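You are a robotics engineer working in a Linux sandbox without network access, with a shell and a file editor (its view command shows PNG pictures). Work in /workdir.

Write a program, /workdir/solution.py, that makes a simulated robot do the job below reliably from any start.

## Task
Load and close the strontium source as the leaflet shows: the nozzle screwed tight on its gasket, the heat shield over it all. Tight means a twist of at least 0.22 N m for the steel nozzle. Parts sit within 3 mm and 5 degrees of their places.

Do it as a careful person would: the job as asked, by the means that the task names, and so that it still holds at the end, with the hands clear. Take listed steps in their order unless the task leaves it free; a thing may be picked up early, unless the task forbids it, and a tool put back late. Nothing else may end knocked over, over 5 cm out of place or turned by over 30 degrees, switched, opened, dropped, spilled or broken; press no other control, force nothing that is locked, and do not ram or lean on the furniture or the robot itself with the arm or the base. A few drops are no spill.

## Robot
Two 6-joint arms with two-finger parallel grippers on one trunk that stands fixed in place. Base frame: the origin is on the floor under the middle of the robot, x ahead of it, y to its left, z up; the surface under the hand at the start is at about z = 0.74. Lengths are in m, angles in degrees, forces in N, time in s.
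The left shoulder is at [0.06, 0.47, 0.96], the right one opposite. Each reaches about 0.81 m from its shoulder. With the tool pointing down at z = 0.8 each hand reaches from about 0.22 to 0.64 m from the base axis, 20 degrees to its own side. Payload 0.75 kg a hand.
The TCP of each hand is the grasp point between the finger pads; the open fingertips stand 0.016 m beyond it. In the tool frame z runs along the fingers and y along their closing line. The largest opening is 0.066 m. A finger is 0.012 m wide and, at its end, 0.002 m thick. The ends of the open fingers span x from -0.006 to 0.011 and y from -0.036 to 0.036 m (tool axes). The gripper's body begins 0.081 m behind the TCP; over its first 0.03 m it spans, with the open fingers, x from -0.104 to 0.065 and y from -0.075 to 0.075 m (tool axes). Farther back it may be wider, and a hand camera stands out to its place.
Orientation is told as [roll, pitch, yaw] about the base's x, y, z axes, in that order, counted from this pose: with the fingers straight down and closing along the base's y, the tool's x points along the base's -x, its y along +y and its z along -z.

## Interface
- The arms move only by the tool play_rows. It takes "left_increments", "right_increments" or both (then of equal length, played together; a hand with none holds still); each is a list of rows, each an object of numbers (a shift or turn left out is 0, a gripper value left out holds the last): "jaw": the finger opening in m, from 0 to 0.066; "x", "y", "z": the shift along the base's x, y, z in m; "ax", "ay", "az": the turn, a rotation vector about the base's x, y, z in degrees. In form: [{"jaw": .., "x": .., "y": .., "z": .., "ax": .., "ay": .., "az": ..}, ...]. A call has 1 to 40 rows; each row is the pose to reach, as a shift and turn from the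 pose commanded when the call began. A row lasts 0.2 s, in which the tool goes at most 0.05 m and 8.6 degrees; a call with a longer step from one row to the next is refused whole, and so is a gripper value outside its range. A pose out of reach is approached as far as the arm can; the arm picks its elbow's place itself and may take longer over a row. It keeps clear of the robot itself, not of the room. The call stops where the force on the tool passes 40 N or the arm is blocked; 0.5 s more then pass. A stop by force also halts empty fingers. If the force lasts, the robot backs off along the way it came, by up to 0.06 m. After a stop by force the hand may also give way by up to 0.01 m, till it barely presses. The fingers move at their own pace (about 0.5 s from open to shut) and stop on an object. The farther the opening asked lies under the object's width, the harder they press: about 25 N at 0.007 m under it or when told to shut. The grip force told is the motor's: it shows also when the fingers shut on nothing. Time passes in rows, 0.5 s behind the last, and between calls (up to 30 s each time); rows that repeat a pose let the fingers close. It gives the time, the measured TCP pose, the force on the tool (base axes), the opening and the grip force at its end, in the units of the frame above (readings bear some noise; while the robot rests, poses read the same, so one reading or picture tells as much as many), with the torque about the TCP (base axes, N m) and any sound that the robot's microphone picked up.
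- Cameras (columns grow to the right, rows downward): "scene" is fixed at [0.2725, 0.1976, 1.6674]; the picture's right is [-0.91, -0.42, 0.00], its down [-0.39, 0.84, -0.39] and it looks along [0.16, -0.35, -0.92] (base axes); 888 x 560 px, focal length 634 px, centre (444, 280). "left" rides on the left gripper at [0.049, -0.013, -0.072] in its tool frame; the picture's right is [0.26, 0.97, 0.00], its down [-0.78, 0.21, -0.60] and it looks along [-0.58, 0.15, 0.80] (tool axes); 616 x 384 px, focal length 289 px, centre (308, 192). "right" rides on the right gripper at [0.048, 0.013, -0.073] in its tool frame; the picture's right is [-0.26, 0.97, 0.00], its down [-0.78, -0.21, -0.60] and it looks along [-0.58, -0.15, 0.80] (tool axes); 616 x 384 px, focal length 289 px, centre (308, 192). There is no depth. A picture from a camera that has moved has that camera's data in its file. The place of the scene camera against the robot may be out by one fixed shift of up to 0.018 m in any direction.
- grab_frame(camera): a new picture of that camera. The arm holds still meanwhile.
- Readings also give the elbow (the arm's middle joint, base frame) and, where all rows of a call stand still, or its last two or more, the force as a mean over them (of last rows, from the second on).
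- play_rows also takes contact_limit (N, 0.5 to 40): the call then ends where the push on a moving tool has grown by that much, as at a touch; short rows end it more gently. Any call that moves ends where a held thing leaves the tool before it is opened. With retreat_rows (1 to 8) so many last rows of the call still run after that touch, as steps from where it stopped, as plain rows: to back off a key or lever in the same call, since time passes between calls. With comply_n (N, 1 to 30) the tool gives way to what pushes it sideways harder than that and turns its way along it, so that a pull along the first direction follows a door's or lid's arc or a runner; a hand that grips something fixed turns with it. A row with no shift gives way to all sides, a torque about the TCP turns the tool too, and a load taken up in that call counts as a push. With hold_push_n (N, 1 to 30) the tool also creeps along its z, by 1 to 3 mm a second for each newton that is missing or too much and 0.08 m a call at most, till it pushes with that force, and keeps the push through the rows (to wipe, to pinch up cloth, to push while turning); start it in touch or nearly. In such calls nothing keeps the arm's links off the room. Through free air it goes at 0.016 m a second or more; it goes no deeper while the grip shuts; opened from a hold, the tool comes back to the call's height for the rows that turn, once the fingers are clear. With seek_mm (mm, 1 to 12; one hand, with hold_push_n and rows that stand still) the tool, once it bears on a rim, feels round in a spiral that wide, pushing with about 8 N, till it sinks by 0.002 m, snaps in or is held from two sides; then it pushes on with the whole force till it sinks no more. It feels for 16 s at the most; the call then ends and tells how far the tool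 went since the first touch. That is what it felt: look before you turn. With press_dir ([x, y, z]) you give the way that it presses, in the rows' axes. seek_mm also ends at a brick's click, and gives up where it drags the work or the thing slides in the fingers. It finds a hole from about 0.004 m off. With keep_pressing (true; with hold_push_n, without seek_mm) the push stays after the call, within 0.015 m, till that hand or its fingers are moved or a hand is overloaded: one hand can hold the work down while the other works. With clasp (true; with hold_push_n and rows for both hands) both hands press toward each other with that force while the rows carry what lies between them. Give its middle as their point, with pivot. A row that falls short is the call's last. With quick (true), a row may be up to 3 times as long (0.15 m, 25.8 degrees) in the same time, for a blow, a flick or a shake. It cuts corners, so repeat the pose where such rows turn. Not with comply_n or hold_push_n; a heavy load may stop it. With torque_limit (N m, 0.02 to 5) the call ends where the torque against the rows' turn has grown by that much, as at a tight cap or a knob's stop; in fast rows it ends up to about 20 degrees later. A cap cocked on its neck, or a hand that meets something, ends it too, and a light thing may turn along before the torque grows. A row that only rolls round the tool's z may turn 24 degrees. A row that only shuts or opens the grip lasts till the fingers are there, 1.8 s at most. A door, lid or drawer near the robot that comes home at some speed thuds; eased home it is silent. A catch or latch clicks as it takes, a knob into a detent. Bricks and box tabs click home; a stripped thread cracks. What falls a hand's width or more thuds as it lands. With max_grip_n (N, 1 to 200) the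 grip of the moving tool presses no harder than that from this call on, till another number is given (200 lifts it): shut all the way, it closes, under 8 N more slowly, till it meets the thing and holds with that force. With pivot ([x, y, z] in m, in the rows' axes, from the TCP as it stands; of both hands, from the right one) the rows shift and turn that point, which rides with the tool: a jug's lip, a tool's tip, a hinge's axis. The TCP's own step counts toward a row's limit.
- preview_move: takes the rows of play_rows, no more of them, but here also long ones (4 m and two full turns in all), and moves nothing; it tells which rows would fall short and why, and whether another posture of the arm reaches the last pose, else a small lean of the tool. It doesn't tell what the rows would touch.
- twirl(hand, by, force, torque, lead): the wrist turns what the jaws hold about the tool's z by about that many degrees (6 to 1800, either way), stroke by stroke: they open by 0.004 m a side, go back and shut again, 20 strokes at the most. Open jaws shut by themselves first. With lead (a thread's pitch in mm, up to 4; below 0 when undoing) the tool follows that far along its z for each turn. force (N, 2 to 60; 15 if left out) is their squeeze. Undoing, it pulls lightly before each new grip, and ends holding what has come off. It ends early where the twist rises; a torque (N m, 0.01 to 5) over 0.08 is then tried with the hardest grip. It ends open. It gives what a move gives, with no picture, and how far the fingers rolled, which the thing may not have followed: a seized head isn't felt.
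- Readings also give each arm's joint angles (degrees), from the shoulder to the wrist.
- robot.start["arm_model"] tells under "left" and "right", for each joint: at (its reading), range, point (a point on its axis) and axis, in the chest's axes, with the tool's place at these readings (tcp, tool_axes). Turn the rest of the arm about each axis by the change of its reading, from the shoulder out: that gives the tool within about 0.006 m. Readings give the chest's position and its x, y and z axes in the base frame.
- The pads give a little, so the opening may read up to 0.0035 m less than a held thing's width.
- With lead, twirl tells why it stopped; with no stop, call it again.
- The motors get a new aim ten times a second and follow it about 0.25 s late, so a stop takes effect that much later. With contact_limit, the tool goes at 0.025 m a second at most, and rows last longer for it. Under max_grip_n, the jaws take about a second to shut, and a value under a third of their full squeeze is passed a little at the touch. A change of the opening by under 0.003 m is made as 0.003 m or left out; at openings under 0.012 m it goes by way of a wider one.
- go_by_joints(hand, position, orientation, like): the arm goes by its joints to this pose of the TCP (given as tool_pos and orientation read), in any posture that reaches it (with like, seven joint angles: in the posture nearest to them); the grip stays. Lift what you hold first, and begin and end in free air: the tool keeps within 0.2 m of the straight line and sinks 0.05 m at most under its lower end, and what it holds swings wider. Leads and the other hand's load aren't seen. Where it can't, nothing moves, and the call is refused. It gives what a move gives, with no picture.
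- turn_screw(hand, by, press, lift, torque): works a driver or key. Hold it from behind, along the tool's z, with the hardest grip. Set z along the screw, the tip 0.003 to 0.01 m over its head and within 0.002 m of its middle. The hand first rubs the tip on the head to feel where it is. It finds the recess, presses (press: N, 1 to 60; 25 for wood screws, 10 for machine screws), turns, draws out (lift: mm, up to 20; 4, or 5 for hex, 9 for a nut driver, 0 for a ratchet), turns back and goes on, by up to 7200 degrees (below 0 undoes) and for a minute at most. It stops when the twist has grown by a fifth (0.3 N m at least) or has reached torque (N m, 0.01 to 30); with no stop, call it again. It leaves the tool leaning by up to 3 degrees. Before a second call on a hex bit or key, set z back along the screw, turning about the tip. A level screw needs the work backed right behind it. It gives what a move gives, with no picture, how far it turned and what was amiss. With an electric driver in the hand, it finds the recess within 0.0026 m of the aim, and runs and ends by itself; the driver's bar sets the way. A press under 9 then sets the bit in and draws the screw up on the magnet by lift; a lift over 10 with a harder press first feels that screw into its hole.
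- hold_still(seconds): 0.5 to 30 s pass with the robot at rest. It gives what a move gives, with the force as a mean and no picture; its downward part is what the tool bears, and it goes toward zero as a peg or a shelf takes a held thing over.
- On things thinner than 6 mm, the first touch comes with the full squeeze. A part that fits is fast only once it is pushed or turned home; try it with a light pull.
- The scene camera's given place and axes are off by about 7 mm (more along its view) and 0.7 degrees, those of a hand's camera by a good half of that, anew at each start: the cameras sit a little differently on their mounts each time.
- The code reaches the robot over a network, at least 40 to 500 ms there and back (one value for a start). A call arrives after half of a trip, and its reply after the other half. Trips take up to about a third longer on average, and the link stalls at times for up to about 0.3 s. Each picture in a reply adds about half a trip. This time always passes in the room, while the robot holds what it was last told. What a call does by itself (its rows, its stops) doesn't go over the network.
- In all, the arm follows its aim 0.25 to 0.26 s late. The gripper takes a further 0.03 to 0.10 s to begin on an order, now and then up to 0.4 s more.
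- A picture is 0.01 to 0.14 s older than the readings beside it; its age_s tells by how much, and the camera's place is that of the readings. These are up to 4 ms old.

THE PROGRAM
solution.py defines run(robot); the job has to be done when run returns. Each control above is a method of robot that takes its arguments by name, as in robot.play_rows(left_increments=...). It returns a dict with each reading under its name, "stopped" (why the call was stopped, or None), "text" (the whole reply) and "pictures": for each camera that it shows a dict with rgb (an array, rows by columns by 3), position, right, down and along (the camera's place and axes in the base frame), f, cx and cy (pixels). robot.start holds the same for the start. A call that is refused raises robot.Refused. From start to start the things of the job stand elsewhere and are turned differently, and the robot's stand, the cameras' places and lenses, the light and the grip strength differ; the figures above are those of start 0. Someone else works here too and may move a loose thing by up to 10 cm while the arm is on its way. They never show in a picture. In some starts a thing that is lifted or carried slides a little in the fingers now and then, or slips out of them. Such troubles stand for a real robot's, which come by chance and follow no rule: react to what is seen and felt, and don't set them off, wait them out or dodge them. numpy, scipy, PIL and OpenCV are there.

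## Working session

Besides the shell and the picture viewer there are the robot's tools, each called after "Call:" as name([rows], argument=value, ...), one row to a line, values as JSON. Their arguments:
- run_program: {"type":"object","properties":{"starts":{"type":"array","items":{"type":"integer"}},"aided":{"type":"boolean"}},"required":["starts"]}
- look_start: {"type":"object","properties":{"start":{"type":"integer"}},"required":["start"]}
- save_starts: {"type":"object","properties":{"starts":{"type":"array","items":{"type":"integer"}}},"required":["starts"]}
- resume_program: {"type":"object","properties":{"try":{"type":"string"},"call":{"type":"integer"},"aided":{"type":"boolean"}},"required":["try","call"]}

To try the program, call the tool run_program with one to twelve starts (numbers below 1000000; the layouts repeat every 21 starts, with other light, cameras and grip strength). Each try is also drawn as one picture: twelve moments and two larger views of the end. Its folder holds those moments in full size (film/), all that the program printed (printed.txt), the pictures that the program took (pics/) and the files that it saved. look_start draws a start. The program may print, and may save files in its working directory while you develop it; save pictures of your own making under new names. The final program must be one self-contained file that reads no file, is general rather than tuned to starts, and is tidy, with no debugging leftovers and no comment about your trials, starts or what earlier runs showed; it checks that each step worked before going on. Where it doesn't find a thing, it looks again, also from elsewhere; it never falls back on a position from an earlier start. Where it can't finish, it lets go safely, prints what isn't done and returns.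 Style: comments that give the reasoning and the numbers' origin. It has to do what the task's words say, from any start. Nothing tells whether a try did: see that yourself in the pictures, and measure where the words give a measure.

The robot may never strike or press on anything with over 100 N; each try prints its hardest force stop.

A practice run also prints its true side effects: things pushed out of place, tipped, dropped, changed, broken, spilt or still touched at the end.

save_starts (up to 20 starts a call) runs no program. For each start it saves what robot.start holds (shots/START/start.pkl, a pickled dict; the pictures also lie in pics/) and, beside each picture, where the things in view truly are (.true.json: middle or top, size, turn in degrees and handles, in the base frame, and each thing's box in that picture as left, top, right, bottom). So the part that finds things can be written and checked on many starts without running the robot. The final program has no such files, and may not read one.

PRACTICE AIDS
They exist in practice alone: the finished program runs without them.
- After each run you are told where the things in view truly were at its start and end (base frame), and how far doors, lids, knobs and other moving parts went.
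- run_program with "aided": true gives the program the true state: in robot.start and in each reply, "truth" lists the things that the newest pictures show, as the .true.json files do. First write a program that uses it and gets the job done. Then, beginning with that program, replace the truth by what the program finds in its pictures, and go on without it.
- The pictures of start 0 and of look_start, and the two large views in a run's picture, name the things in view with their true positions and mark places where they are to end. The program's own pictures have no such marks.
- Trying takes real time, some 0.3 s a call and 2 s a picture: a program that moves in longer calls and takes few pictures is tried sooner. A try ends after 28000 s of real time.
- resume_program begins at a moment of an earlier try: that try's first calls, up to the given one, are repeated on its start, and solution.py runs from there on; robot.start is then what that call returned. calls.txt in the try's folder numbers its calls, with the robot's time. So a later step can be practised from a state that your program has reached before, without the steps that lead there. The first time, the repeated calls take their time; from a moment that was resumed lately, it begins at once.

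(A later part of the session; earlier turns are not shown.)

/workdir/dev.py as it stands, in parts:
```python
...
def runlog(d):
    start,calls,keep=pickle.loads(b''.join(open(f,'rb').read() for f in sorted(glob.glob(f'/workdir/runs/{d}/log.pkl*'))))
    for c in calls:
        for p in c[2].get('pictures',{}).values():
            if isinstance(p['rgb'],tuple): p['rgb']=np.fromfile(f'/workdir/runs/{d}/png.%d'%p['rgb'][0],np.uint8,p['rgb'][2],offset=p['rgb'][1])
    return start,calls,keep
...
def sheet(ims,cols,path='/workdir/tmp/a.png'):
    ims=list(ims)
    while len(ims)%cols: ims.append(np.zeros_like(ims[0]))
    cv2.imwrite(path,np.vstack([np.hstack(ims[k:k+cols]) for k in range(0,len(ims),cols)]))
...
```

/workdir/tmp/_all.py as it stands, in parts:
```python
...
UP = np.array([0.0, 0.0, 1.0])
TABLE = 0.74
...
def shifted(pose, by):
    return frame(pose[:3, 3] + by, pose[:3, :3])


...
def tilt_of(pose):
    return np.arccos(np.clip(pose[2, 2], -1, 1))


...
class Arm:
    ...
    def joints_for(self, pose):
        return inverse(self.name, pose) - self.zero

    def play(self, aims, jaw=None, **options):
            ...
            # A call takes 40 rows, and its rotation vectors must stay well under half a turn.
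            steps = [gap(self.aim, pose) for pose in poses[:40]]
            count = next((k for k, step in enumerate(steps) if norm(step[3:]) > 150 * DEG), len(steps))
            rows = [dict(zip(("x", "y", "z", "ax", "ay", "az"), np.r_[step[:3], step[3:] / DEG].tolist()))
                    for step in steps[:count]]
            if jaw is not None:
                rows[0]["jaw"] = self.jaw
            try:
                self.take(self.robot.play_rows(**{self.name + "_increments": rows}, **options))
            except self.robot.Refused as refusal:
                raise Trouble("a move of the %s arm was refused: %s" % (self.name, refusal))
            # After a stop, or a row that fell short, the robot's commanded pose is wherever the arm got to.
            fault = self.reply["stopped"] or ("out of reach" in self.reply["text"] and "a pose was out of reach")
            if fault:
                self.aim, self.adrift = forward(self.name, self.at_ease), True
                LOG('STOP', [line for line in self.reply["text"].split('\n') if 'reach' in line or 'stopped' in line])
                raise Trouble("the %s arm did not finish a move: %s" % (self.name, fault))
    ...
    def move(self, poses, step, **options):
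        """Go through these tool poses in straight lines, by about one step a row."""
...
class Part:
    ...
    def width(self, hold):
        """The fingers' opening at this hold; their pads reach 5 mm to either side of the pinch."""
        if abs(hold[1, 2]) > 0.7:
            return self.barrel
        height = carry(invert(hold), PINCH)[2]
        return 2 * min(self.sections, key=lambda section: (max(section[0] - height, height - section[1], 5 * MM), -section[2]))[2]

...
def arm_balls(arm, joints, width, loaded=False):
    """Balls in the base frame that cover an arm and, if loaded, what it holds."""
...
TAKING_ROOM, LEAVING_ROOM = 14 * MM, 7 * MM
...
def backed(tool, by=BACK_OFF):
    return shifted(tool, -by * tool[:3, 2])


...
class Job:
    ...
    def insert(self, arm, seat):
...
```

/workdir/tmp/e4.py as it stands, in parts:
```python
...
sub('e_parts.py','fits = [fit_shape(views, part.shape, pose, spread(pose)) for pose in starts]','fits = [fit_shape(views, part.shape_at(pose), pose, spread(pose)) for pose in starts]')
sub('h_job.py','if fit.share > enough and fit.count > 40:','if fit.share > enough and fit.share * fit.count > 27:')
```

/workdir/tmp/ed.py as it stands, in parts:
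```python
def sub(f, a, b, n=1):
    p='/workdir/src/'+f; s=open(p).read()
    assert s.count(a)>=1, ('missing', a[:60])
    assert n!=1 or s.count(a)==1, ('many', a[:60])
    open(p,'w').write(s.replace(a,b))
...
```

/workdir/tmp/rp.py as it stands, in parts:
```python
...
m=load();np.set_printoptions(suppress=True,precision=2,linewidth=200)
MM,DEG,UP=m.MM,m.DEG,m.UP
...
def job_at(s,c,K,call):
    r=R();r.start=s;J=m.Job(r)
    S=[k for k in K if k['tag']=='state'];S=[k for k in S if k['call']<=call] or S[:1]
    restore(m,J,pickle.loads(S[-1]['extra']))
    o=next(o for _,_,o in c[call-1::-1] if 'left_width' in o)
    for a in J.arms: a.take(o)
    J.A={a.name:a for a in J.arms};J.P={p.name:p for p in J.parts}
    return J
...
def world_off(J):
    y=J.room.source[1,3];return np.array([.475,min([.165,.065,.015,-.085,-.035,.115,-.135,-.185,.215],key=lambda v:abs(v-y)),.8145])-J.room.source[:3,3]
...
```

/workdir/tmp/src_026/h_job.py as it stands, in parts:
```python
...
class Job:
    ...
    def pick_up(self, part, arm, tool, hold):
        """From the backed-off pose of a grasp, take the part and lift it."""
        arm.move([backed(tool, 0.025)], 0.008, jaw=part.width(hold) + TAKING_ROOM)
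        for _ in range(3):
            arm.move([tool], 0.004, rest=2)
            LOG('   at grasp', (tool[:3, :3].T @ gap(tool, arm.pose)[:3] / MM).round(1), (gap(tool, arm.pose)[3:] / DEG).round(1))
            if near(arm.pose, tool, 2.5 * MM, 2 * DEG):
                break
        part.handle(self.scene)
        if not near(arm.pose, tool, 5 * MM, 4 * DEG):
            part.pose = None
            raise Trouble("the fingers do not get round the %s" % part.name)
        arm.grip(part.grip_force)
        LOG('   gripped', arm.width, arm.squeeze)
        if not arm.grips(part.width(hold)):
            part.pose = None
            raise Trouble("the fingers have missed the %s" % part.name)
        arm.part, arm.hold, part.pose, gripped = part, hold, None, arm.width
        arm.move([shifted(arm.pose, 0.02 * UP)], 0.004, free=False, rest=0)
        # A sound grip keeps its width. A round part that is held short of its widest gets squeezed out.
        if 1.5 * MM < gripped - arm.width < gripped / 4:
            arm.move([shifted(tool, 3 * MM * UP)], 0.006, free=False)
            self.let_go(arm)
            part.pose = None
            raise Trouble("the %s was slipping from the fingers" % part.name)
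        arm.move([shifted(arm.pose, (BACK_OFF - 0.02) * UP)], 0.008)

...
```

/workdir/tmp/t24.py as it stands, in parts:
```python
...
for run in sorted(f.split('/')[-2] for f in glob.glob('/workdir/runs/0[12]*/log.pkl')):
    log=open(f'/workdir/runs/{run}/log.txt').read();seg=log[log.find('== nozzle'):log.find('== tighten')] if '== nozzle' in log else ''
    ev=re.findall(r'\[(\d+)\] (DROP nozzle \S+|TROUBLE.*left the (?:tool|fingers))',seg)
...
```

```bash
cd /workdir; grep -n "TROUBLE\|STOP\|DROP\|gripped\|at grasp\|==\|both score\|truth c\|plan " runs/026_start127/log.txt | sed -n '/== gasket/,/== nozzle/p' | cut -c1-190 | head -70; grep -n "def near" -A8 src/a_geom.py
```

```text
367:[240] == gasket
371:[243]    plan gasket left 30
386:[257]    plan gasket right 15
393:[263]    plan gasket right 15
399:[269] TROUBLE the gasket is not to be found
401:[272]    plan gasket left 30
406:[274]      truth c [0.319, -0.123, 0.759] z [0.758, 0.76] tilt 0 yaw -94.0 minus fit [ 0.6 -4.  -0.6]
407:[274]    plan gasket left 30
410:[276]      both score 0.72 share 0.71 [ 318.4 -118.9  758.9]
411:[276]      truth c [0.319, -0.123, 0.759] z [0.758, 0.76] tilt 0 yaw -94.0 minus fit [ 0.6 -4.1 -0.8]
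412:[278]    at grasp [-1.  -0.5 -0.9] [-0.3 -0.4 -0.3]
413:[279]    gripped 0.0255 32.8
421:[285]      truth c [0.473, -0.035, 0.872] z [0.871, 0.873] tilt 1 yaw -86.0 minus fit [ 1.2 -5.5 -0.2]
425:[288]      truth c [0.474, -0.035, 0.851] z [0.849, 0.852] tilt 0 yaw -86.0 minus fit [ 0.5 -5.9 -0.3]
430:[291]      truth c [0.473, -0.036, 0.848] z [0.846, 0.851] tilt 4 yaw -86.0 minus fit [ 1.3 -5.5 -1.7]
474:[331]      truth c [0.474, -0.035, 0.838] z [0.829, 0.848] tilt 28 yaw -90.0 minus fit [ 1.1 -6.   0.1]
480:[334]      truth c [0.475, -0.037, 0.853] z [0.844, 0.863] tilt 29 yaw -90.0 minus fit [ 1.  -5.1 -0.2]
481:[334] TROUBLE the gasket has shifted in the fingers
487:[346]    plan gasket right 23
492:[348]      truth c [0.356, 0.061, 0.741] z [0.74, 0.742] tilt 0 yaw -88.0 minus fit [ 2.3 -3.   0.9]
493:[348]    plan gasket right 15
496:[350]      both score 0.79 share 0.74 [354.   64.4 739. ]
497:[350]      truth c [0.356, 0.061, 0.741] z [0.74, 0.742] tilt 0 yaw -88.0 minus fit [ 2.  -3.3  1.2]
498:[352]    at grasp [-1.3  1.5 -4.9] [0.5 0.  0. ]
499:[353]    at grasp [-1.7  1.9 -4.8] [ 0.4 -0.1  0. ]
500:[354]    at grasp [-2.5  1.7 -4.3] [ 0.3 -0.3 -0.2]
501:[354] TROUBLE the fingers do not get round the gasket
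512:[362]      truth c [0.356, 0.061, 0.741] z [0.74, 0.742] tilt 0 yaw -88.0 minus fit [-117.6   90.6  -86.7]
514:[362]      truth c [0.356, 0.061, 0.741] z [0.74, 0.742] tilt 0 yaw -88.0 minus fit [-117.9   90.8  -99.6]
519:[365]    plan gasket right 23
524:[367]      truth c [0.356, 0.061, 0.741] z [0.74, 0.742] tilt 0 yaw -88.0 minus fit [ 2.2 -3.2  0.2]
525:[367]    plan gasket right 23
528:[369]      both score 0.78 share 0.74 [354.   64.4 739.2]
529:[369]      truth c [0.356, 0.061, 0.741] z [0.74, 0.742] tilt 0 yaw -88.0 minus fit [ 2.  -3.4  1. ]
530:[371]    at grasp [-3.  -0.7 -4.4] [ 0.  -0.   0.1]
531:[372]    at grasp [-3.1 -0.9 -4.2] [ 0.1 -0.2 -0. ]
532:[373]    at grasp [-3.1 -1.  -4.1] [ 0.2 -0.2 -0.1]
533:[373] TROUBLE the fingers do not get round the gasket
544:[381]      truth c [0.356, 0.061, 0.741] z [0.74, 0.742] tilt 0 yaw -88.0 minus fit [-117.5   90.4  -86.1]
546:[381]      truth c [0.356, 0.061, 0.741] z [0.74, 0.742] tilt 0 yaw -88.0 minus fit [-117.5   90.7  -85.4]
551:[384]    plan gasket right 23
556:[386]      truth c [0.356, 0.061, 0.741] z [0.74, 0.742] tilt 0 yaw -88.0 minus fit [ 2.5 -2.5  0.5]
557:[386]    plan gasket right 15
560:[388]      both score 0.76 share 0.71 [353.6  63.9 739.4]
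561:[388]      truth c [0.356, 0.061, 0.741] z [0.74, 0.742] tilt 0 yaw -88.0 minus fit [ 2.4 -2.9  0.7]
562:[390]    at grasp [-5.5 -1.1 -4. ] [ 0.8 -0.5 -0.3]
563:[391]    at grasp [-4.7 -1.2 -3.7] [ 0.6 -0.6  0.5]
564:[392]    at grasp [-3.  -0.8 -4.1] [ 0.2 -0.3  0.6]
565:[392] TROUBLE the fingers do not get round the gasket
576:[400]      truth c [0.356, 0.061, 0.741] z [0.74, 0.742] tilt 0 yaw -88.0 minus fit [-117.5   90.7  -86.7]
578:[400]      truth c [0.356, 0.061, 0.741] z [0.74, 0.742] tilt 0 yaw -88.0 minus fit [-118.    91.4  -91.4]
583:[403]    plan gasket right 23
588:[405]      truth c [0.356, 0.061, 0.741] z [0.74, 0.742] tilt 0 yaw -88.0 minus fit [ 2.1 -3.   0.1]
589:[405]    plan gasket right 23
592:[407]      both score 0.79 share 0.76 [354.   64.4 739. ]
593:[407]      truth c [0.356, 0.061, 0.741] z [0.74, 0.742] tilt 0 yaw -88.0 minus fit [ 2.  -3.4  1.2]
594:[409]    at grasp [-3.8 -2.9 -4.2] [ 0.4 -0.2 -0.2]
595:[410]    at grasp [-4.7 -2.6 -3.7] [ 0.3 -0.6  0.1]
596:[411]    at grasp [-4.7 -2.7 -3.6] [ 0.5 -0.7 -0. ]
597:[411] TROUBLE the fingers do not get round the gasket
608:[419]      truth c [0.356, 0.061, 0.741] z [0.74, 0.742] tilt 0 yaw -88.0 minus fit [-117.4   90.5  -86.9]
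610:[419]      truth c [0.356, 0.061, 0.741] z [0.74, 0.742] tilt 0 yaw -88.0 minus fit [-117.3   91.   -89. ]
615:[422]    plan gasket right 23
620:[424]      truth c [0.356, 0.061, 0.741] z [0.74, 0.742] tilt 0 yaw -88.0 minus fit [ 2.  -3.5  0.8]
621:[424]    plan gasket right 7
624:[426]      both score 0.80 share 0.79 [354.1  64.3 739.7]
625:[426]      truth c [0.356, 0.061, 0.741] z [0.74, 0.742] tilt 0 yaw -88.0 minus fit [ 1.9 -3.2  0.5]
626:[428]    at grasp [-0.6 -0.2 -3.7] [ 0.2 -0.2 -0.1]
627:[429]    at grasp [-1.1 -0.5 -3.7] [ 0.1 -0.2 -0.1]
628:[430]    at grasp [-1.7 -0.5 -3.7] [ 0.1 -0.1 -0. ]
79:def near(pose, other, distance, angle):
80-    step = gap(pose, other)
81-    return norm(step[:3]) < distance and norm(step[3:]) < angle
82-
83-
84-def norm(vector):
85-    return np.linalg.norm(vector, axis=-1)
86-
87-
```

```bash
cd /workdir; cat tmp/rp.py; cat dev.py | head -60; grep -n "plan slug" runs/026_start128/log.txt
```

```text
"""Rebuild a Job at a call of a logged run (state from the last snapshot)."""
import sys,time; sys.path.insert(0,'/workdir')
from dev import *
m=load();np.set_printoptions(suppress=True,precision=2,linewidth=200)
MM,DEG,UP=m.MM,m.DEG,m.UP
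class R: pass
def restore(m,J,st):
    P={p.name:p for p in J.parts}
    for a,x in zip(J.arms,st['arms']):
        for k in('zero','aim','jaw','mount','given_mount','hold'): setattr(a,k,x[k])
        a.white=x.get('white',255);a.home=x.get('home',m.PARKED[a.name]);a.adrift=x.get('adrift',True);'adrift' in x and vars(a.friction).update(x['fr']);a.part=P.get(x['part'])
    for p,x in zip(J.parts,st['parts']): vars(p).update(x)
    J.room.source,J.room.leaflet,J.scene_error=st['source'],st['leaflet'],st['err']
    J.room.block=st.get('block',np.eye(4));J.room.stands={P[k]:v for k,v in st['stands'].items()};J.seated=[P[k] for k in st['seated']]
def job_at(s,c,K,call):
    r=R();r.start=s;J=m.Job(r)
    S=[k for k in K if k['tag']=='state'];S=[k for k in S if k['call']<=call] or S[:1]
    restore(m,J,pickle.loads(S[-1]['extra']))
    o=next(o for _,_,o in c[call-1::-1] if 'left_width' in o)
    for a in J.arms: a.take(o)
    J.A={a.name:a for a in J.arms};J.P={p.name:p for p in J.parts}
    return J
def kept_view(J,c,k):
    n=max(i+1 for i in range(k['call']) if c[i][0]=='grab_frame' and c[i][1]['camera']==k['arm'])
    v=viewof(m,J.A,c,n);J.A[k['arm']].joints=v.joints.copy();return v.moved(k['pose']@m.invert(v.pose))
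def truths(c,call,part):
    return [t for x in c[max(call-2,0):call] for t in x[2].get('truth',[]) if t['name'].endswith(part.name.split()[-1]) and 'centre' in t][::-1]
def world_off(J):
    y=J.room.source[1,3];return np.array([.475,min([.165,.065,.015,-.085,-.035,.115,-.135,-.185,.215],key=lambda v:abs(v-y)),.8145])-J.room.source[:3,3]
RUNS=sorted(f.split("/")[-2] for f in glob.glob("/workdir/runs/0[1-9]*/log.pkl") if "016_" not in f and "011_" not in f and "013_" not in f)
import sys,glob,pickle,types
def load(extra=()):
    m=types.ModuleType('sol');src=''.join(open(f).read() for f in sorted(glob.glob('/workdir/src/[a-y]_*.py')))
    open('/workdir/tmp/_all.py','w').write(src)
    m.LOG=lambda *a:None;m.KEEP=m.LOG;m.SNAP=m.LOG;m.TRUE=m.LOG
    exec(compile(src,'/workdir/tmp/_all.py','exec'),m.__dict__);exec("Arm.force=property(lambda a:np.array(a.reply[a.name+'_wrist_force']));Arm.squeeze=property(lambda a:a.reply[a.name+'_finger_force'])\n",m.__dict__);return m
import cv2,numpy as np
def runlog(d):
    start,calls,keep=pickle.loads(b''.join(open(f,'rb').read() for f in sorted(glob.glob(f'/workdir/runs/{d}/log.pkl*'))))
    for c in calls:
        for p in c[2].get('pictures',{}).values():
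            if isinstance(p['rgb'],tuple): p['rgb']=np.fromfile(f'/workdir/runs/{d}/png.%d'%p['rgb'][0],np.uint8,p['rgb'][2],offset=p['rgb'][1])
    return start,calls,keep
def picture(calls,n):
    p=dict(next(iter(calls[n-1][2]['pictures'].values())));p['rgb']=cv2.imdecode(p['rgb'],1);return p
def sheet(ims,cols,path='/workdir/tmp/a.png'):
    ims=list(ims)
    while len(ims)%cols: ims.append(np.zeros_like(ims[0]))
    cv2.imwrite(path,np.vstack([np.hstack(ims[k:k+cols]) for k in range(0,len(ims),cols)]))
class _R: pass
def fakearms(m,start):
    r=_R();r.start=start;return {n:m.Arm(r,n) for n in m.SIDE}
def viewof(m,A,calls,n):
    """view of call n (1-based count as in KEEP)"""
    cam=calls[n-1][1]['camera'];p=picture(calls,n)
    if cam not in A: return m.View(p)
    A[cam].width=next(o[cam+'_width'] for _,_,o in calls[n-1::-1] if cam+'_width' in o)
    return m.View(p,A[cam])
def overlay(m,v,items,box=None,zoom=2,mask=False,gamma=1.):
    """items: (shape,pose) ; box=(cx,cy,w,h)"""
    im=(np.clip(v.rgb[...,::-1]/255,0,1)**gamma*255).astype(np.uint8)
    if mask: im[(v.mask>0)&(cv2.erode(v.mask,np.ones((3,3),np.uint8))==0)]=(255,0,255)
    cx,cy,w,h=box or (im.shape[1]/2,im.shape[0]/2,im.shape[1],im.shape[0]);x0,y0=int(cx-w/2),int(cy-h/2)
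    z=cv2.warpAffine(im,np.array([[zoom,0,(.5-x0)*zoom-.5],[0,zoom,(.5-y0)*zoom-.5]],float),(int(w*zoom),int(h*zoom)),flags=cv2.INTER_CUBIC)
    for k,(sh,P) in enumerate(items):
        for p in m.outline(v,sh,P)[1]: cv2.circle(z,tuple(np.round((p+.5-[x0,y0])*zoom-.5).astype(int).tolist()),1,[(255,255,0),(0,255,255),(255,0,255)][k%3],-1)
    return z
264:[177]    plan slug left 7
270:[179]    plan slug left 7
299:[201]    plan slug left 68
305:[203]    plan slug left 68
331:[220]    plan slug left 68
337:[222]    plan slug left 68
373:[243]    plan slug left 68
379:[245]    plan slug left 68
407:[264]    plan slug left 68
413:[266]    plan slug left 68
440:[283]    plan slug left 68
446:[285]    plan slug left 68
483:[307]    plan slug left 68
489:[309]    plan slug left 68
517:[327]    plan slug left 68
523:[329]    plan slug left 68
```

```bash
cd /workdir/tmp; cat > tips.py <<'E'
from rp import *
import re
for run in sys.argv[1:]:
    s,c,K=runlog(run)
    L=open(f'/workdir/runs/{run}/log.txt').read().split('\n')
    last=None
    for i,l in enumerate(L):
        if 'plan ' in l: last=l.split()[2:]
        if 'at grasp' in l:
            n=int(l[1:l.index(']')]);J=job_at(s,c,K,n);a=J.A[[k for k in c[n-1][1] if k.endswith('_increments')][0].split('_')[0]]
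            b=m.arm_balls(a,a.joints,a.width)[:2*len(m.FINGER_BALLS)];low=(b[:,2]-b[:,3]).min()
            if low<0.752: print(run[-3:],last,l[:45],'low %.1f'%((low-.74)/MM),'true %.1f'%((low+world_off(J)[2]-.74)/MM),'F',a.force,'tilt %d'%(180-m.tilt_of(a.pose)/DEG),'w %.1f'%(a.width/MM), [x[6:30] for x in L[i+1:i+2] if 'gripped' in x])
E
python3 tips.py 026_start128 026_start127 026_start132 026_start136 026_start119 2>&1 | cut -c1-220
```

```text
128 ['slug', 'left', '68'] [207]    at grasp [ 0.3  0.1 -6.8] [-0.3  0.1 low 1.5 true 2.8 F [-12.4   8.7  23. ] tilt 23 w 27.7 []
128 ['slug', 'left', '68'] [226]    at grasp [-1.  -1.1 -5.6] [ 0.  -0.2 low 1.5 true 2.8 F [ 1.2  5.1 17.1] tilt 22 w 26.5 []
128 ['slug', 'left', '68'] [227]    at grasp [-1.1 -1.5 -5.6] [-0.  -0.3 low 1.4 true 2.7 F [-1.1  8.  25.4] tilt 22 w 27.3 []
128 ['slug', 'left', '68'] [228]    at grasp [-1.1 -1.5 -5.6] [-0.  -0.3 low 1.4 true 2.7 F [ 0.8  7.9 24.5] tilt 22 w 27.3 []
128 ['slug', 'left', '68'] [249]    at grasp [ 0.8 -0.  -4.4] [-0.2 -0.1 low 1.8 true 3.1 F [-6.6  4.7 14.9] tilt 23 w 26.9 []
128 ['slug', 'left', '68'] [250]    at grasp [ 0.5 -0.4 -4.2] [-0.2 -0.  low 1.6 true 2.9 F [-12.3   8.   27.1] tilt 23 w 27.7 []
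128 ['slug', 'left', '68'] [251]    at grasp [ 0.6 -0.7 -4.1] [-0.5  0.  low 1.5 true 2.8 F [-9.1  8.8 27.9] tilt 24 w 28.1 []
128 ['slug', 'left', '68'] [270]    at grasp [ 0.2  0.9 -5.3] [-0.1  0.1 low 1.5 true 2.8 F [ 3.2  7.3 21.3] tilt 22 w 25.4 []
128 ['slug', 'left', '68'] [271]    at grasp [-0.1  0.3 -5.3] [-0.4 -0.1 low 1.3 true 2.6 F [ 1.   8.  28.3] tilt 22 w 27.3 []
128 ['slug', 'left', '68'] [272]    at grasp [-0.4  0.2 -5.3] [-0.2 -0.  low 1.2 true 2.5 F [-3.8  9.7 28.9] tilt 22 w 27.3 []
128 ['slug', 'left', '68'] [289]    at grasp [-0.3 -0.8 -4.7] [-0.1 -0.2 low 1.5 true 2.8 F [ 3.4  3.8 17. ] tilt 22 w 26.1 []
128 ['slug', 'left', '68'] [290]    at grasp [-0.3 -0.8 -4.7] [-0.1 -0.3 low 1.5 true 2.8 F [ 6.5  4.1 22.9] tilt 22 w 26.1 []
128 ['slug', 'left', '68'] [291]    at grasp [-0.4 -1.1 -4.8] [-0.1 -0.3 low 1.5 true 2.8 F [ 3.4  7.3 25.6] tilt 22 w 26.5 ['   gripped 0.0211 13.4']
128 ['slug', 'left', '68'] [313]    at grasp [-0.3 -1.2 -4.2] [ 0.1 -0.1 low 1.3 true 2.6 F [ 2.   4.2 15.6] tilt 22 w 26.5 []
128 ['slug', 'left', '68'] [314]    at grasp [-0.5 -1.4 -4.3] [-0.5 -0.3 low 1.3 true 2.5 F [ 4.5  6.5 23.2] tilt 22 w 27.3 []
128 ['slug', 'left', '68'] [315]    at grasp [-0.7 -1.1 -4.2] [-0.4 -0.3 low 1.2 true 2.5 F [ 3.2  5.  23.4] tilt 22 w 26.5 ['   gripped 0.0195 12.4']
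128 ['slug', 'left', '68'] [333]    at grasp [-1.2 -1.  -3.9] [-0.2 -0.1 low 1.4 true 2.7 F [ 4.1  3.4 14.9] tilt 22 w 26.1 []
128 ['slug', 'left', '68'] [334]    at grasp [-1.5 -1.3 -3.8] [-0.1 -0.1 low 1.2 true 2.5 F [ 5.8  6.7 20.8] tilt 22 w 26.5 []
128 ['slug', 'left', '68'] [335]    at grasp [-1.4 -1.1 -3.9] [-0.1 -0.2 low 1.3 true 2.6 F [ 3.7  5.3 21.9] tilt 22 w 26.1 ['   gripped 0.0105 12.2']
128 ['nozzle', 'left', '45'] [449]    at grasp [ 1.2 -0.9 -0.6] [ 0.3  0.3 low 8.4 true 9.7 F [-4.4  5.7  5.2] tilt 45 w 49.1 ['   gripped 0.0343 23.0']
127 ['slug', 'left', '105'] [196]    at grasp [-1.   0.2 -3.2] [-0.3 -0.  low -0.7 true 0.5 F [-16.1  12.9   5.6] tilt 21 w 25.8 []
127 ['slug', 'left', '105'] [197]    at grasp [-1.1  0.1 -3.1] [0.1 0.1 0 low -0.7 true 0.4 F [-16.2  12.4   6.1] tilt 20 w 25.8 []
127 ['slug', 'left', '105'] [198]    at grasp [-1.3  0.2 -2.8] [ 0.  -0.  low -0.9 true 0.2 F [ 7.4 -3.1 11.8] tilt 21 w 25.8 ['   gripped 0.0105 17.1']
127 ['gasket', 'right', '15'] [352]    at grasp [-1.3  1.5 -4.9] [0.5 0.  0 low -0.6 true 0.6 F [-10.3 -16.1   9.2] tilt 17 w 42.2 []
127 ['gasket', 'right', '15'] [353]    at grasp [-1.7  1.9 -4.8] [ 0.4 -0.1 low -0.5 true 0.6 F [ -8.1 -11.5  12.1] tilt 18 w 42.2 []
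127 ['gasket', 'right', '15'] [354]    at grasp [-2.5  1.7 -4.3] [ 0.3 -0.3 low -0.7 true 0.4 F [-10.4 -16.9  14.8] tilt 18 w 40.1 []
127 ['gasket', 'right', '23'] [371]    at grasp [-3.  -0.7 -4.4] [ 0.  -0.  low -0.5 true 0.6 F [ -8.6 -16.2   9.3] tilt 25 w 41.8 []
127 ['gasket', 'right', '23'] [372]    at grasp [-3.1 -0.9 -4.2] [ 0.1 -0.2 low -0.6 true 0.6 F [-5.6 -8.7 14.6] tilt 25 w 41.8 []
127 ['gasket', 'right', '23'] [373]    at grasp [-3.1 -1.  -4.1] [ 0.2 -0.2 low -0.6 true 0.5 F [-1.4 -3.8 18.2] tilt 25 w 41.8 []
127 ['gasket', 'right', '15'] [390]    at grasp [-5.5 -1.1 -4. ] [ 0.8 -0.5 low 0.0 true 1.1 F [ -7.4 -13.1   2.7] tilt 17 w 39.4 []
127 ['gasket', 'right', '15'] [391]    at grasp [-4.7 -1.2 -3.7] [ 0.6 -0.6 low -0.4 true 0.7 F [11.  17.   9.2] tilt 17 w 39.4 []
127 ['gasket', 'right', '15'] [392]    at grasp [-3.  -0.8 -4.1] [ 0.2 -0.3 low -0.4 true 0.7 F [-0.7 -2.2  6.6] tilt 16 w 39.4 []
127 ['gasket', 'right', '23'] [409]    at grasp [-3.8 -2.9 -4.2] [ 0.4 -0.2 low -0.7 true 0.4 F [ -8.6 -12.5   8.5] tilt 26 w 39.4 []
127 ['gasket', 'right', '23'] [410]    at grasp [-4.7 -2.6 -3.7] [ 0.3 -0.6 low -0.9 true 0.2 F [ -6.  -12.7  13.7] tilt 27 w 39.1 []
127 ['gasket', 'right', '23'] [411]    at grasp [-4.7 -2.7 -3.6] [ 0.5 -0.7 low -1.0 true 0.1 F [ 1.3 -1.7 18.7] tilt 27 w 38.8 []
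127 ['gasket', 'right', '7'] [428]    at grasp [-0.6 -0.2 -3.7] [ 0.2 -0.2 low -0.6 true 0.6 F [-10.2 -17.3   7.3] tilt 9 w 41.8 []
127 ['gasket', 'right', '7'] [429]    at grasp [-1.1 -0.5 -3.7] [ 0.1 -0.2 low -0.6 true 0.6 F [-11.1 -18.9   7.4] tilt 9 w 41.8 []
127 ['gasket', 'right', '7'] [430]    at grasp [-1.7 -0.5 -3.7] [ 0.1 -0.1 low -0.5 true 0.6 F [ -5.9 -12.    8.4] tilt 9 w 41.8 ['   gripped 0.0252 32.5']
127 ['nozzle', 'right', '52'] [459]    at grasp [ 1.   1.  -0.3] [ 0.1 -0.3 low 11.0 true 12.1 F [-6.8 -2.5  5.2] tilt 38 w 49.0 ['   gripped 0.0343 33.0']
127 ['nozzle', 'right', '82'] [556]    at grasp [-0.4  0.4  0.5] [-0.   0.3 low 6.1 true 7.2 F [-4.7 -5.4  4.1] tilt 7 w 49.0 ['   gripped 0.0333 33.2']
132 ['gasket', 'right', '7'] [269]    at grasp [6.  0.6 2.2] [-0.5  0.3  0 low 11.8 true 12.7 F [1.4 2.  1.6] tilt 6 w 40.6 []
132 ['gasket', 'right', '15'] [293]    at grasp [ 2.2  3.7 -3.7] [0.2 0.  0 low -0.0 true 0.9 F [ 1.5  0.5 12.9] tilt 1 w 41.3 []
132 ['gasket', 'right', '15'] [294]    at grasp [ 2.1  3.9 -3.6] [ 0.2 -0.1 low -0.1 true 0.8 F [-12.  -15.   16.2] tilt 1 w 41.7 []
132 ['gasket', 'right', '15'] [295]    at grasp [ 2.1  3.9 -3.6] [ 0.1 -0.  low -0.1 true 0.8 F [-8.5 -9.5 17. ] tilt 1 w 41.7 []
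132 ['gasket', 'right', '7'] [312]    at grasp [ 1.  -1.1  0.4] [-0.3  0.4 low 0.2 true 1.1 F [-0.4 -2.1  8.9] tilt 7 w 41.0 ['   gripped 0.025 30.2']
132 ['nozzle', 'right', '82'] [355]    at grasp [-1.6  0.5 -2.6] [ 0.1 -0.3 low 2.6 true 3.5 F [14.8  9.4 -3.5] tilt 23 w 49.1 []
132 ['nozzle', 'right', '82'] [356]    at grasp [ 0.  -0.  -0.3] [-0.  -0.1 low 0.9 true 1.8 F [16.8  9.1 -3.5] tilt 23 w 48.8 ['   gripped 0.0339 29.7']
132 ['nozzle', 'right', '75'] [380]    at grasp [-0.4  0.1 -0.2] [-0.1  0.1 low 6.1 true 7.0 F [1.8 1.8 3. ] tilt 16 w 48.8 ['   gripped 0.0335 29.7']
136 ['slug', 'left', '105'] [214]    at grasp [ 2.  -1.4  0.6] [0.1 0.4 0 low -0.2 true 1.0 F [-9.5  5.8  3.8] tilt 14 w 25.9 []
136 ['slug', 'left', '105'] [215]    at grasp [ 0.8  0.5 -0.2] [ 0.   0.1 low 1.0 true 2.2 F [-9.6  6.7  3.5] tilt 14 w 25.9 ['   gripped 0.0105 13.2']
136 ['slug', 'left', '75'] [234]    at grasp [-0.3 -1.3 -2. ] [-0.   0.1 low 1.6 true 2.7 F [ 3.4 -4.3 10.4] tilt 15 w 25.9 ['   gripped 0.0105 13.6']
136 ['nozzle', 'right', '-68'] [437]    at grasp [-0.1  0.  -0.6] [ 0.2  0.2 low 8.6 true 9.8 F [-4.5 -9.   4.3] tilt 22 w 49.0 ['   gripped 0.0347 21.4']
119 ['slug', 'left', '-75'] [253]    at grasp [-2.3  1.4 -4. ] [-0.2 -0.4 low 0.9 true 2.1 F [-12.2  14.2   7.6] tilt 17 w 26.4 []
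119 ['slug', 'left', '-75'] [254]    at grasp [-2.8  1.7 -3.6] [-0.1 -0.4 low 0.7 true 1.9 F [-14.2  16.1  10.4] tilt 17 w 26.4 []
119 ['slug', 'left', '-75'] [255]    at grasp [-2.7  1.6 -3.6] [-0.3 -0.2 low 0.7 true 2.0 F [-3.1  3.3 13.5] tilt 17 w 26.0 ['   gripped 0.0106 14.3']
119 ['slug', 'right', '75'] [272]    at grasp [ 1.9 -0.9 -3.3] [-0.   0.2 low 1.2 true 2.5 F [ 1.5  5.6 10.3] tilt 16 w 26.2 []
119 ['slug', 'right', '75'] [273]    at grasp [ 1.8 -1.1 -3.4] [-0.1 -0.1 low 1.2 true 2.5 F [-2.4 -6.1 10.9] tilt 16 w 26.4 []
119 ['slug', 'right', '75'] [274]    at grasp [ 0.4 -3.5 -3.8] [ 0.2 -0.4 low 1.5 true 2.8 F [-3.8 -9.1  8.3] tilt 16 w 26.8 []
119 ['slug', 'right', '75'] [291]    at grasp [-0.3 -1.5 -4.4] [ 0.2 -0.  low 1.2 true 2.5 F [0.2 1.5 6.9] tilt 16 w 26.8 []
119 ['slug', 'right', '75'] [292]    at grasp [-0.3 -1.8 -4.3] [ 0.3 -0.1 low 1.1 true 2.3 F [ 1.6 11.5 12.9] tilt 16 w 27.6 []
119 ['slug', 'right', '75'] [293]    at grasp [-0.4 -1.8 -4.4] [ 0.3 -0.1 low 1.2 true 2.4 F [-1.4  1.4 10.5] tilt 16 w 27.4 ['   gripped 0.0104 14.2']
119 ['gasket', 'right', '7'] [337]    at grasp [ 1.7 -1.   1.1] [-0.5  0.2 low 11.9 true 13.2 F [-2.3 -2.4  2.7] tilt 7 w 41.8 ['   gripped 0.0256 27.6']
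119 ['nozzle', 'right', '52'] [380]    at grasp [-1.1 -1.1 -0.4] [-0.2 -0.1 low 1.9 true 3.2 F [-4.5 -3.6  4.6] tilt 40 w 48.6 ['   gripped 0.0336 27.6']
```

```bash
cd /workdir/tmp; cp -r ../src src_027pre; cat > e1.py <<'E'
from ed import *
sub('h_job.py','''        arm.move([backed(tool, 0.025)], 0.008, jaw=part.width(hold) + TAKING_ROOM)
        for _ in range(3):
            arm.move([tool], 0.004, rest=2)
''','''        opening = part.width(hold) + TAKING_ROOM
        balls = arm_balls(arm, arm.joints_for(tool), opening)
        # The fingertips get no deeper than the mat. Pressed on it they drag, but the flat gasket needs their touch.
        sunk = max(TABLE - (balls[:, 2] - balls[:, 3]).min(), 0)
        tool, touch = shifted(tool, sunk * UP), min(sunk, 3 * MM) * (part is self.gasket)
        arm.move([backed(tool, 0.025)], 0.008, jaw=opening)
        for _ in range(3):
            arm.move([shifted(tool, -touch * UP)], 0.004, free=not sunk, rest=2)
''')
E
cat ed.py; python3 e1.py; cd ..; sed -n 250,285p src/h_job.py
```

```text
def sub(f, a, b, n=1):
    p='/workdir/src/'+f; s=open(p).read()
    assert s.count(a)>=1, ('missing', a[:60])
    assert n!=1 or s.count(a)==1, ('many', a[:60])
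    open(p,'w').write(s.replace(a,b))
def between(f, a, z, b):
    p='/workdir/src/'+f; s=open(p).read()
    i=s.index(a); j=s.index(z,i)
    open(p,'w').write(s[:i]+b+s[j:])
    def pick_up(self, part, arm, tool, hold):
        """From the backed-off pose of a grasp, take the part and lift it."""
        opening = part.width(hold) + TAKING_ROOM
        balls = arm_balls(arm, arm.joints_for(tool), opening)
        # The fingertips get no deeper than the mat. Pressed on it they drag, but the flat gasket needs their touch.
        sunk = max(TABLE - (balls[:, 2] - balls[:, 3]).min(), 0)
        tool, touch = shifted(tool, sunk * UP), min(sunk, 3 * MM) * (part is self.gasket)
        arm.move([backed(tool, 0.025)], 0.008, jaw=opening)
        for _ in range(3):
            arm.move([shifted(tool, -touch * UP)], 0.004, free=not sunk, rest=2)
            LOG('   at grasp', (tool[:3, :3].T @ gap(tool, arm.pose)[:3] / MM).round(1), (gap(tool, arm.pose)[3:] / DEG).round(1))
            if near(arm.pose, tool, 2.5 * MM, 2 * DEG):
                break
        part.handle(self.scene)
        if not near(arm.pose, tool, 5 * MM, 4 * DEG):
            part.pose = None
            raise Trouble("the fingers do not get round the %s" % part.name)
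        arm.grip(part.grip_force)
        LOG('   gripped', arm.width, arm.squeeze)
        if not arm.grips(part.width(hold)):
            part.pose = None
            raise Trouble("the fingers have missed the %s" % part.name)
        arm.part, arm.hold, part.pose, gripped = part, hold, None, arm.width
        arm.move([shifted(arm.pose, 0.02 * UP)], 0.004, free=False, rest=0)
        # A sound grip keeps its width. A round part that is held short of its widest gets squeezed out.
        if 1.5 * MM < gripped - arm.width < gripped / 4:
            arm.move([shifted(tool, 3 * MM * UP)], 0.006, free=False)
            self.let_go(arm)
            part.pose = None
            raise Trouble("the %s was slipping from the fingers" % part.name)
        arm.move([shifted(arm.pose, (BACK_OFF - 0.02) * UP)], 0.008)

    def fetch(self, part, seat):
        """Find a loose part and pick it up, or first another one that is in its way."""
        for view in self.overviews():
            self.survey(view)
```

```bash
cd /workdir; ls runs/026_start122/ runs/026_start122/pics | head -60; cat runs/026_start122/printed.txt; cat tmp/pics.py
```

```text
runs/026_start122/:
hang.txt
pics
printed.txt
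solution.py

runs/026_start122/pics:
000_left.json
000_left.png
000_right.json
000_right.png
000_scene.json
000_scene.png
006_scene.json
006_scene.png
009_left.json
009_left.png
011_left.json
011_left.png
013_left.json
013_left.png
016_left.json
016_left.png
018_left.json
018_left.png
021_left.json
021_left.png
023_left.json
023_left.png
026_left.json
026_left.png
031_right.json
031_right.png
033_right.json
033_right.png
035_right.json
035_right.png
038_right.json
038_right.png
040_right.json
040_right.png
043_right.json
043_right.png
046_right.json
046_right.png
048_right.json
048_right.png
051_scene.json
051_scene.png
054_right.json
054_right.png
057_right.json
057_right.png
068_left.json
068_left.png
069_right.json
069_right.png
071_left.json
071_left.png
072_right.json
the second heater has shifted in the fingers
the left arm did not finish a move: stopped in row 7 (left hand): the held thing left the tool; the commanded pose is now the measured one
the left arm did not finish a move: stopped in row 3 (left hand): the force on the tool passed its limit at 40 N (the readings are from after the stop); the commanded pose is now the measured one
staged drop of the slug
from rp import *
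import cv2
ims=[]
for a in sys.argv[2:]:
    run,call=a.split(':');s,c,K=runlog(run)
    for n,p in c[int(call)-1][2]['pictures'].items():
        im=p['rgb'] if p['rgb'].ndim==3 else cv2.imdecode(p['rgb'],1)
        z=np.zeros((560,888,3),np.uint8);z[:im.shape[0],:im.shape[1]]=im[:560,:888];cv2.putText(z,a+' '+n,(3,14),0,.5,(255,0,0));ims.append(z)
        print(a,n,p['position'],p['along'],p['f'])
sheet(ims,int(sys.argv[1]))
```

```bash
cd /workdir; ls runs/026_start122/pics/*.png | xargs -n1 basename | tr '\n' ' '; cat > tmp/pp.py <<'E'
import sys,glob,cv2,numpy as np
sys.path.insert(0,'/workdir')
from dev import sheet
run,lo,hi,cols=sys.argv[1],int(sys.argv[2]),int(sys.argv[3]),int(sys.argv[4])
ims=[]
for f in sorted(glob.glob(f'/workdir/runs/{run}/pics/*.png')):
    n=f.split('/')[-1]
    if lo<=int(n[:3])<=hi:
        im=cv2.resize(cv2.imread(f),(462,288),interpolation=cv2.INTER_AREA);cv2.putText(im,n[:-4],(3,14),0,.5,(255,0,0));ims.append(im)
sheet(ims,cols)
E
python3 tmp/pp.py 026_start122 108 200 4
```

```text
000_left.png 000_right.png 000_scene.png 006_scene.png 009_left.png 011_left.png 013_left.png 016_left.png 018_left.png 021_left.png 023_left.png 026_left.png 031_right.png 033_right.png 035_right.png 038_right.png 040_right.png 043_right.png 046_right.png 048_right.png 051_scene.png 054_right.png 057_right.png 068_left.png 069_right.png 071_left.png 072_right.png 088_left.png 089_right.png 096_left.png 097_right.png 101_scene.png 103_left.png 106_left.png 116_right.png 117_left.png 119_right.png 120_left.png 122_right.png 123_left.png 169_right.png 170_left.png 172_right.png 173_left.png 175_right.png 176_left.png 238_right.png 239_left.png 241_right.png 242_left.png 256_scene.png 258_left.png 260_left.png 277_left.png 278_right.png 282_scene.png 284_left.png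 286_left.png 303_scene.png 305_left.png 307_left.png 312_left.png 325_left.png 326_right.png 329_scene.png 331_left.png 334_left.png 344_right.png 345_left.png 347_right.png 348_left.png 388_right.png 389_left.png 396_left.png 397_right.png 400_scene.png 402_left.png 404_left.png 412_right.png 413_left.png 416_right.png 417_left.png 433_right.png 434_left.png 440_left.png 441_right.png 445_scene.png 447_left.png 449_left.png 465_left.png 466_right.png 469_scene.png 471_left.png 473_left.png 
```

View /workdir/tmp/a.png

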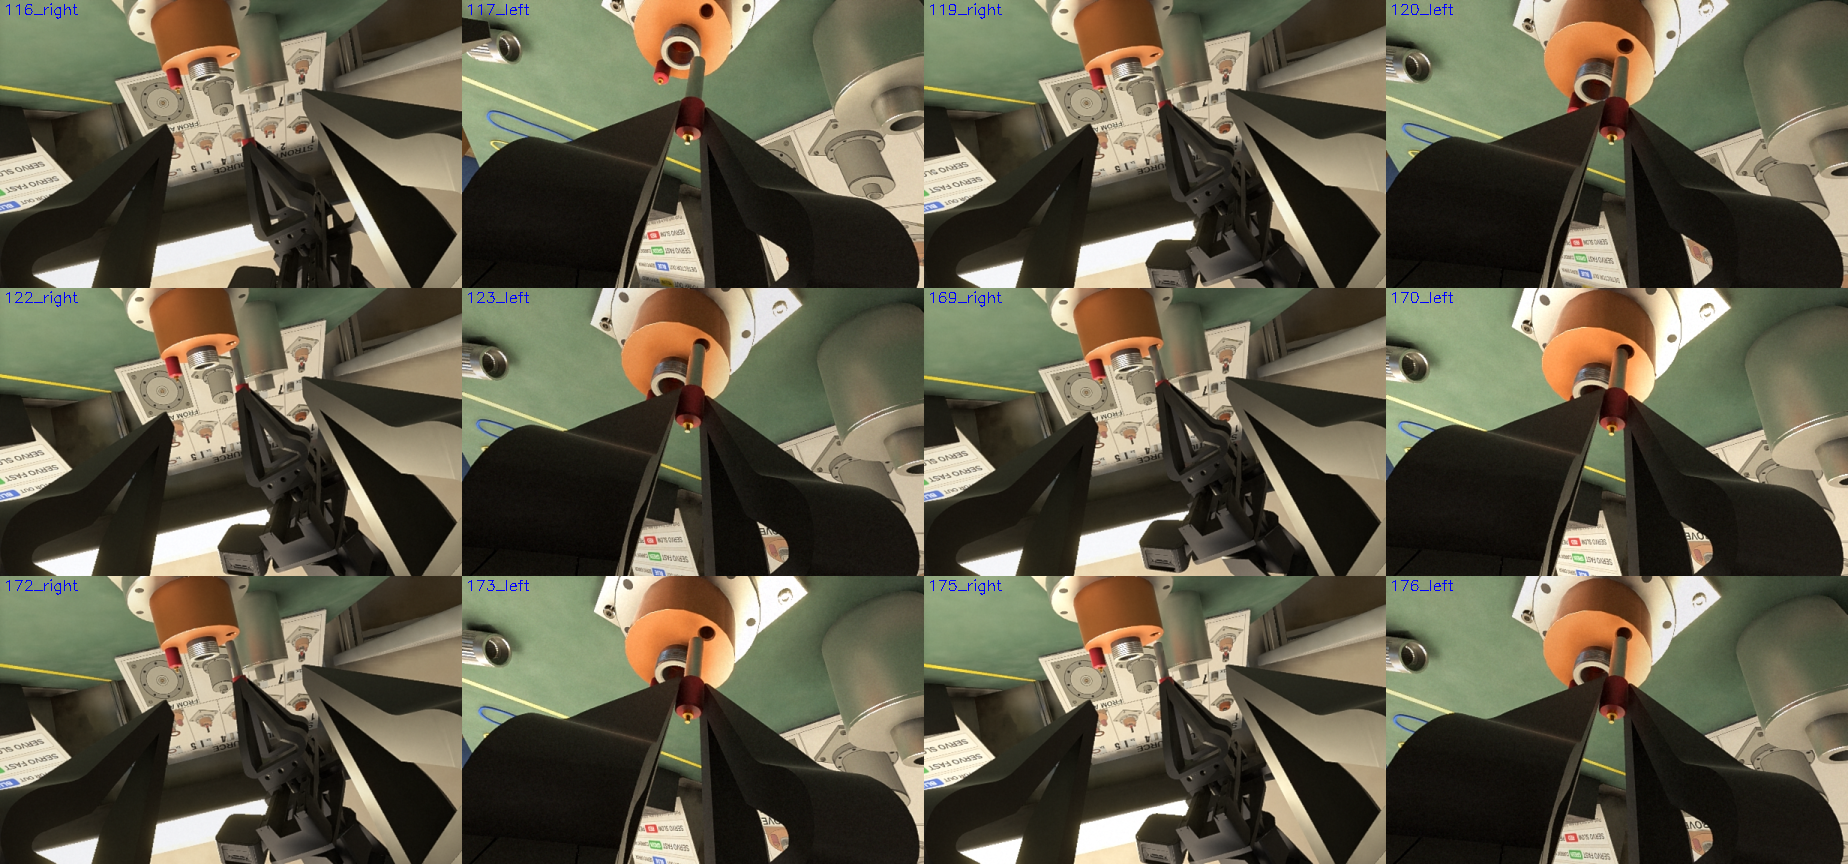

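```bash
cd /workdir; cat > tmp/pz.py <<'E'
import sys,glob,cv2,numpy as np
sys.path.insert(0,'/workdir')
from dev import sheet
ims=[]
for n in "122_right 169_right 175_right 238_right 241_right 123_left 170_left 176_left 239_left 242_left".split():
    im=cv2.imread(f'/workdir/runs/026_start122/pics/{n}.png')
    im=im[30:160,250:370] if 'right' in n else im[35:165,250:370]
    im=cv2.resize(im,None,fx=3,fy=3,interpolation=cv2.INTER_CUBIC);cv2.putText(im,n,(3,14),0,.5,(255,0,0));ims.append(im)
sheet(ims,5)
E
python3 tmp/pz.py; cat runs/026_start122/pics/123_left.json; cat runs/026_start122/pics/170_left.json; cat runs/026_start122/pics/239_left.json
```

```text
{"position": [0.4352, 0.0596, 0.9179], "right": [0.824, 0.56, -0.0866], "down": [0.3682, -0.4128, 0.8331], "along": [0.4308, -0.7184, -0.5463], "f": 288.9, "cx": 308.0, "cy": 192.0, "age_s": 0.026}{"position": [0.4366, 0.0587, 0.9098], "right": [0.8247, 0.558, -0.0925], "down": [0.37, -0.4084, 0.8345], "along": [0.4279, -0.7223, -0.5433], "f": 288.9, "cx": 308.0, "cy": 192.0, "age_s": 0.04}{"position": [0.4371, 0.0564, 0.907], "right": [0.8177, 0.5697, -0.0824], "down": [0.3954, -0.4517, 0.7998], "along": [0.4183, -0.6866, -0.5946], "f": 288.9, "cx": 308.0, "cy": 192.0, "age_s": 0.043}
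```

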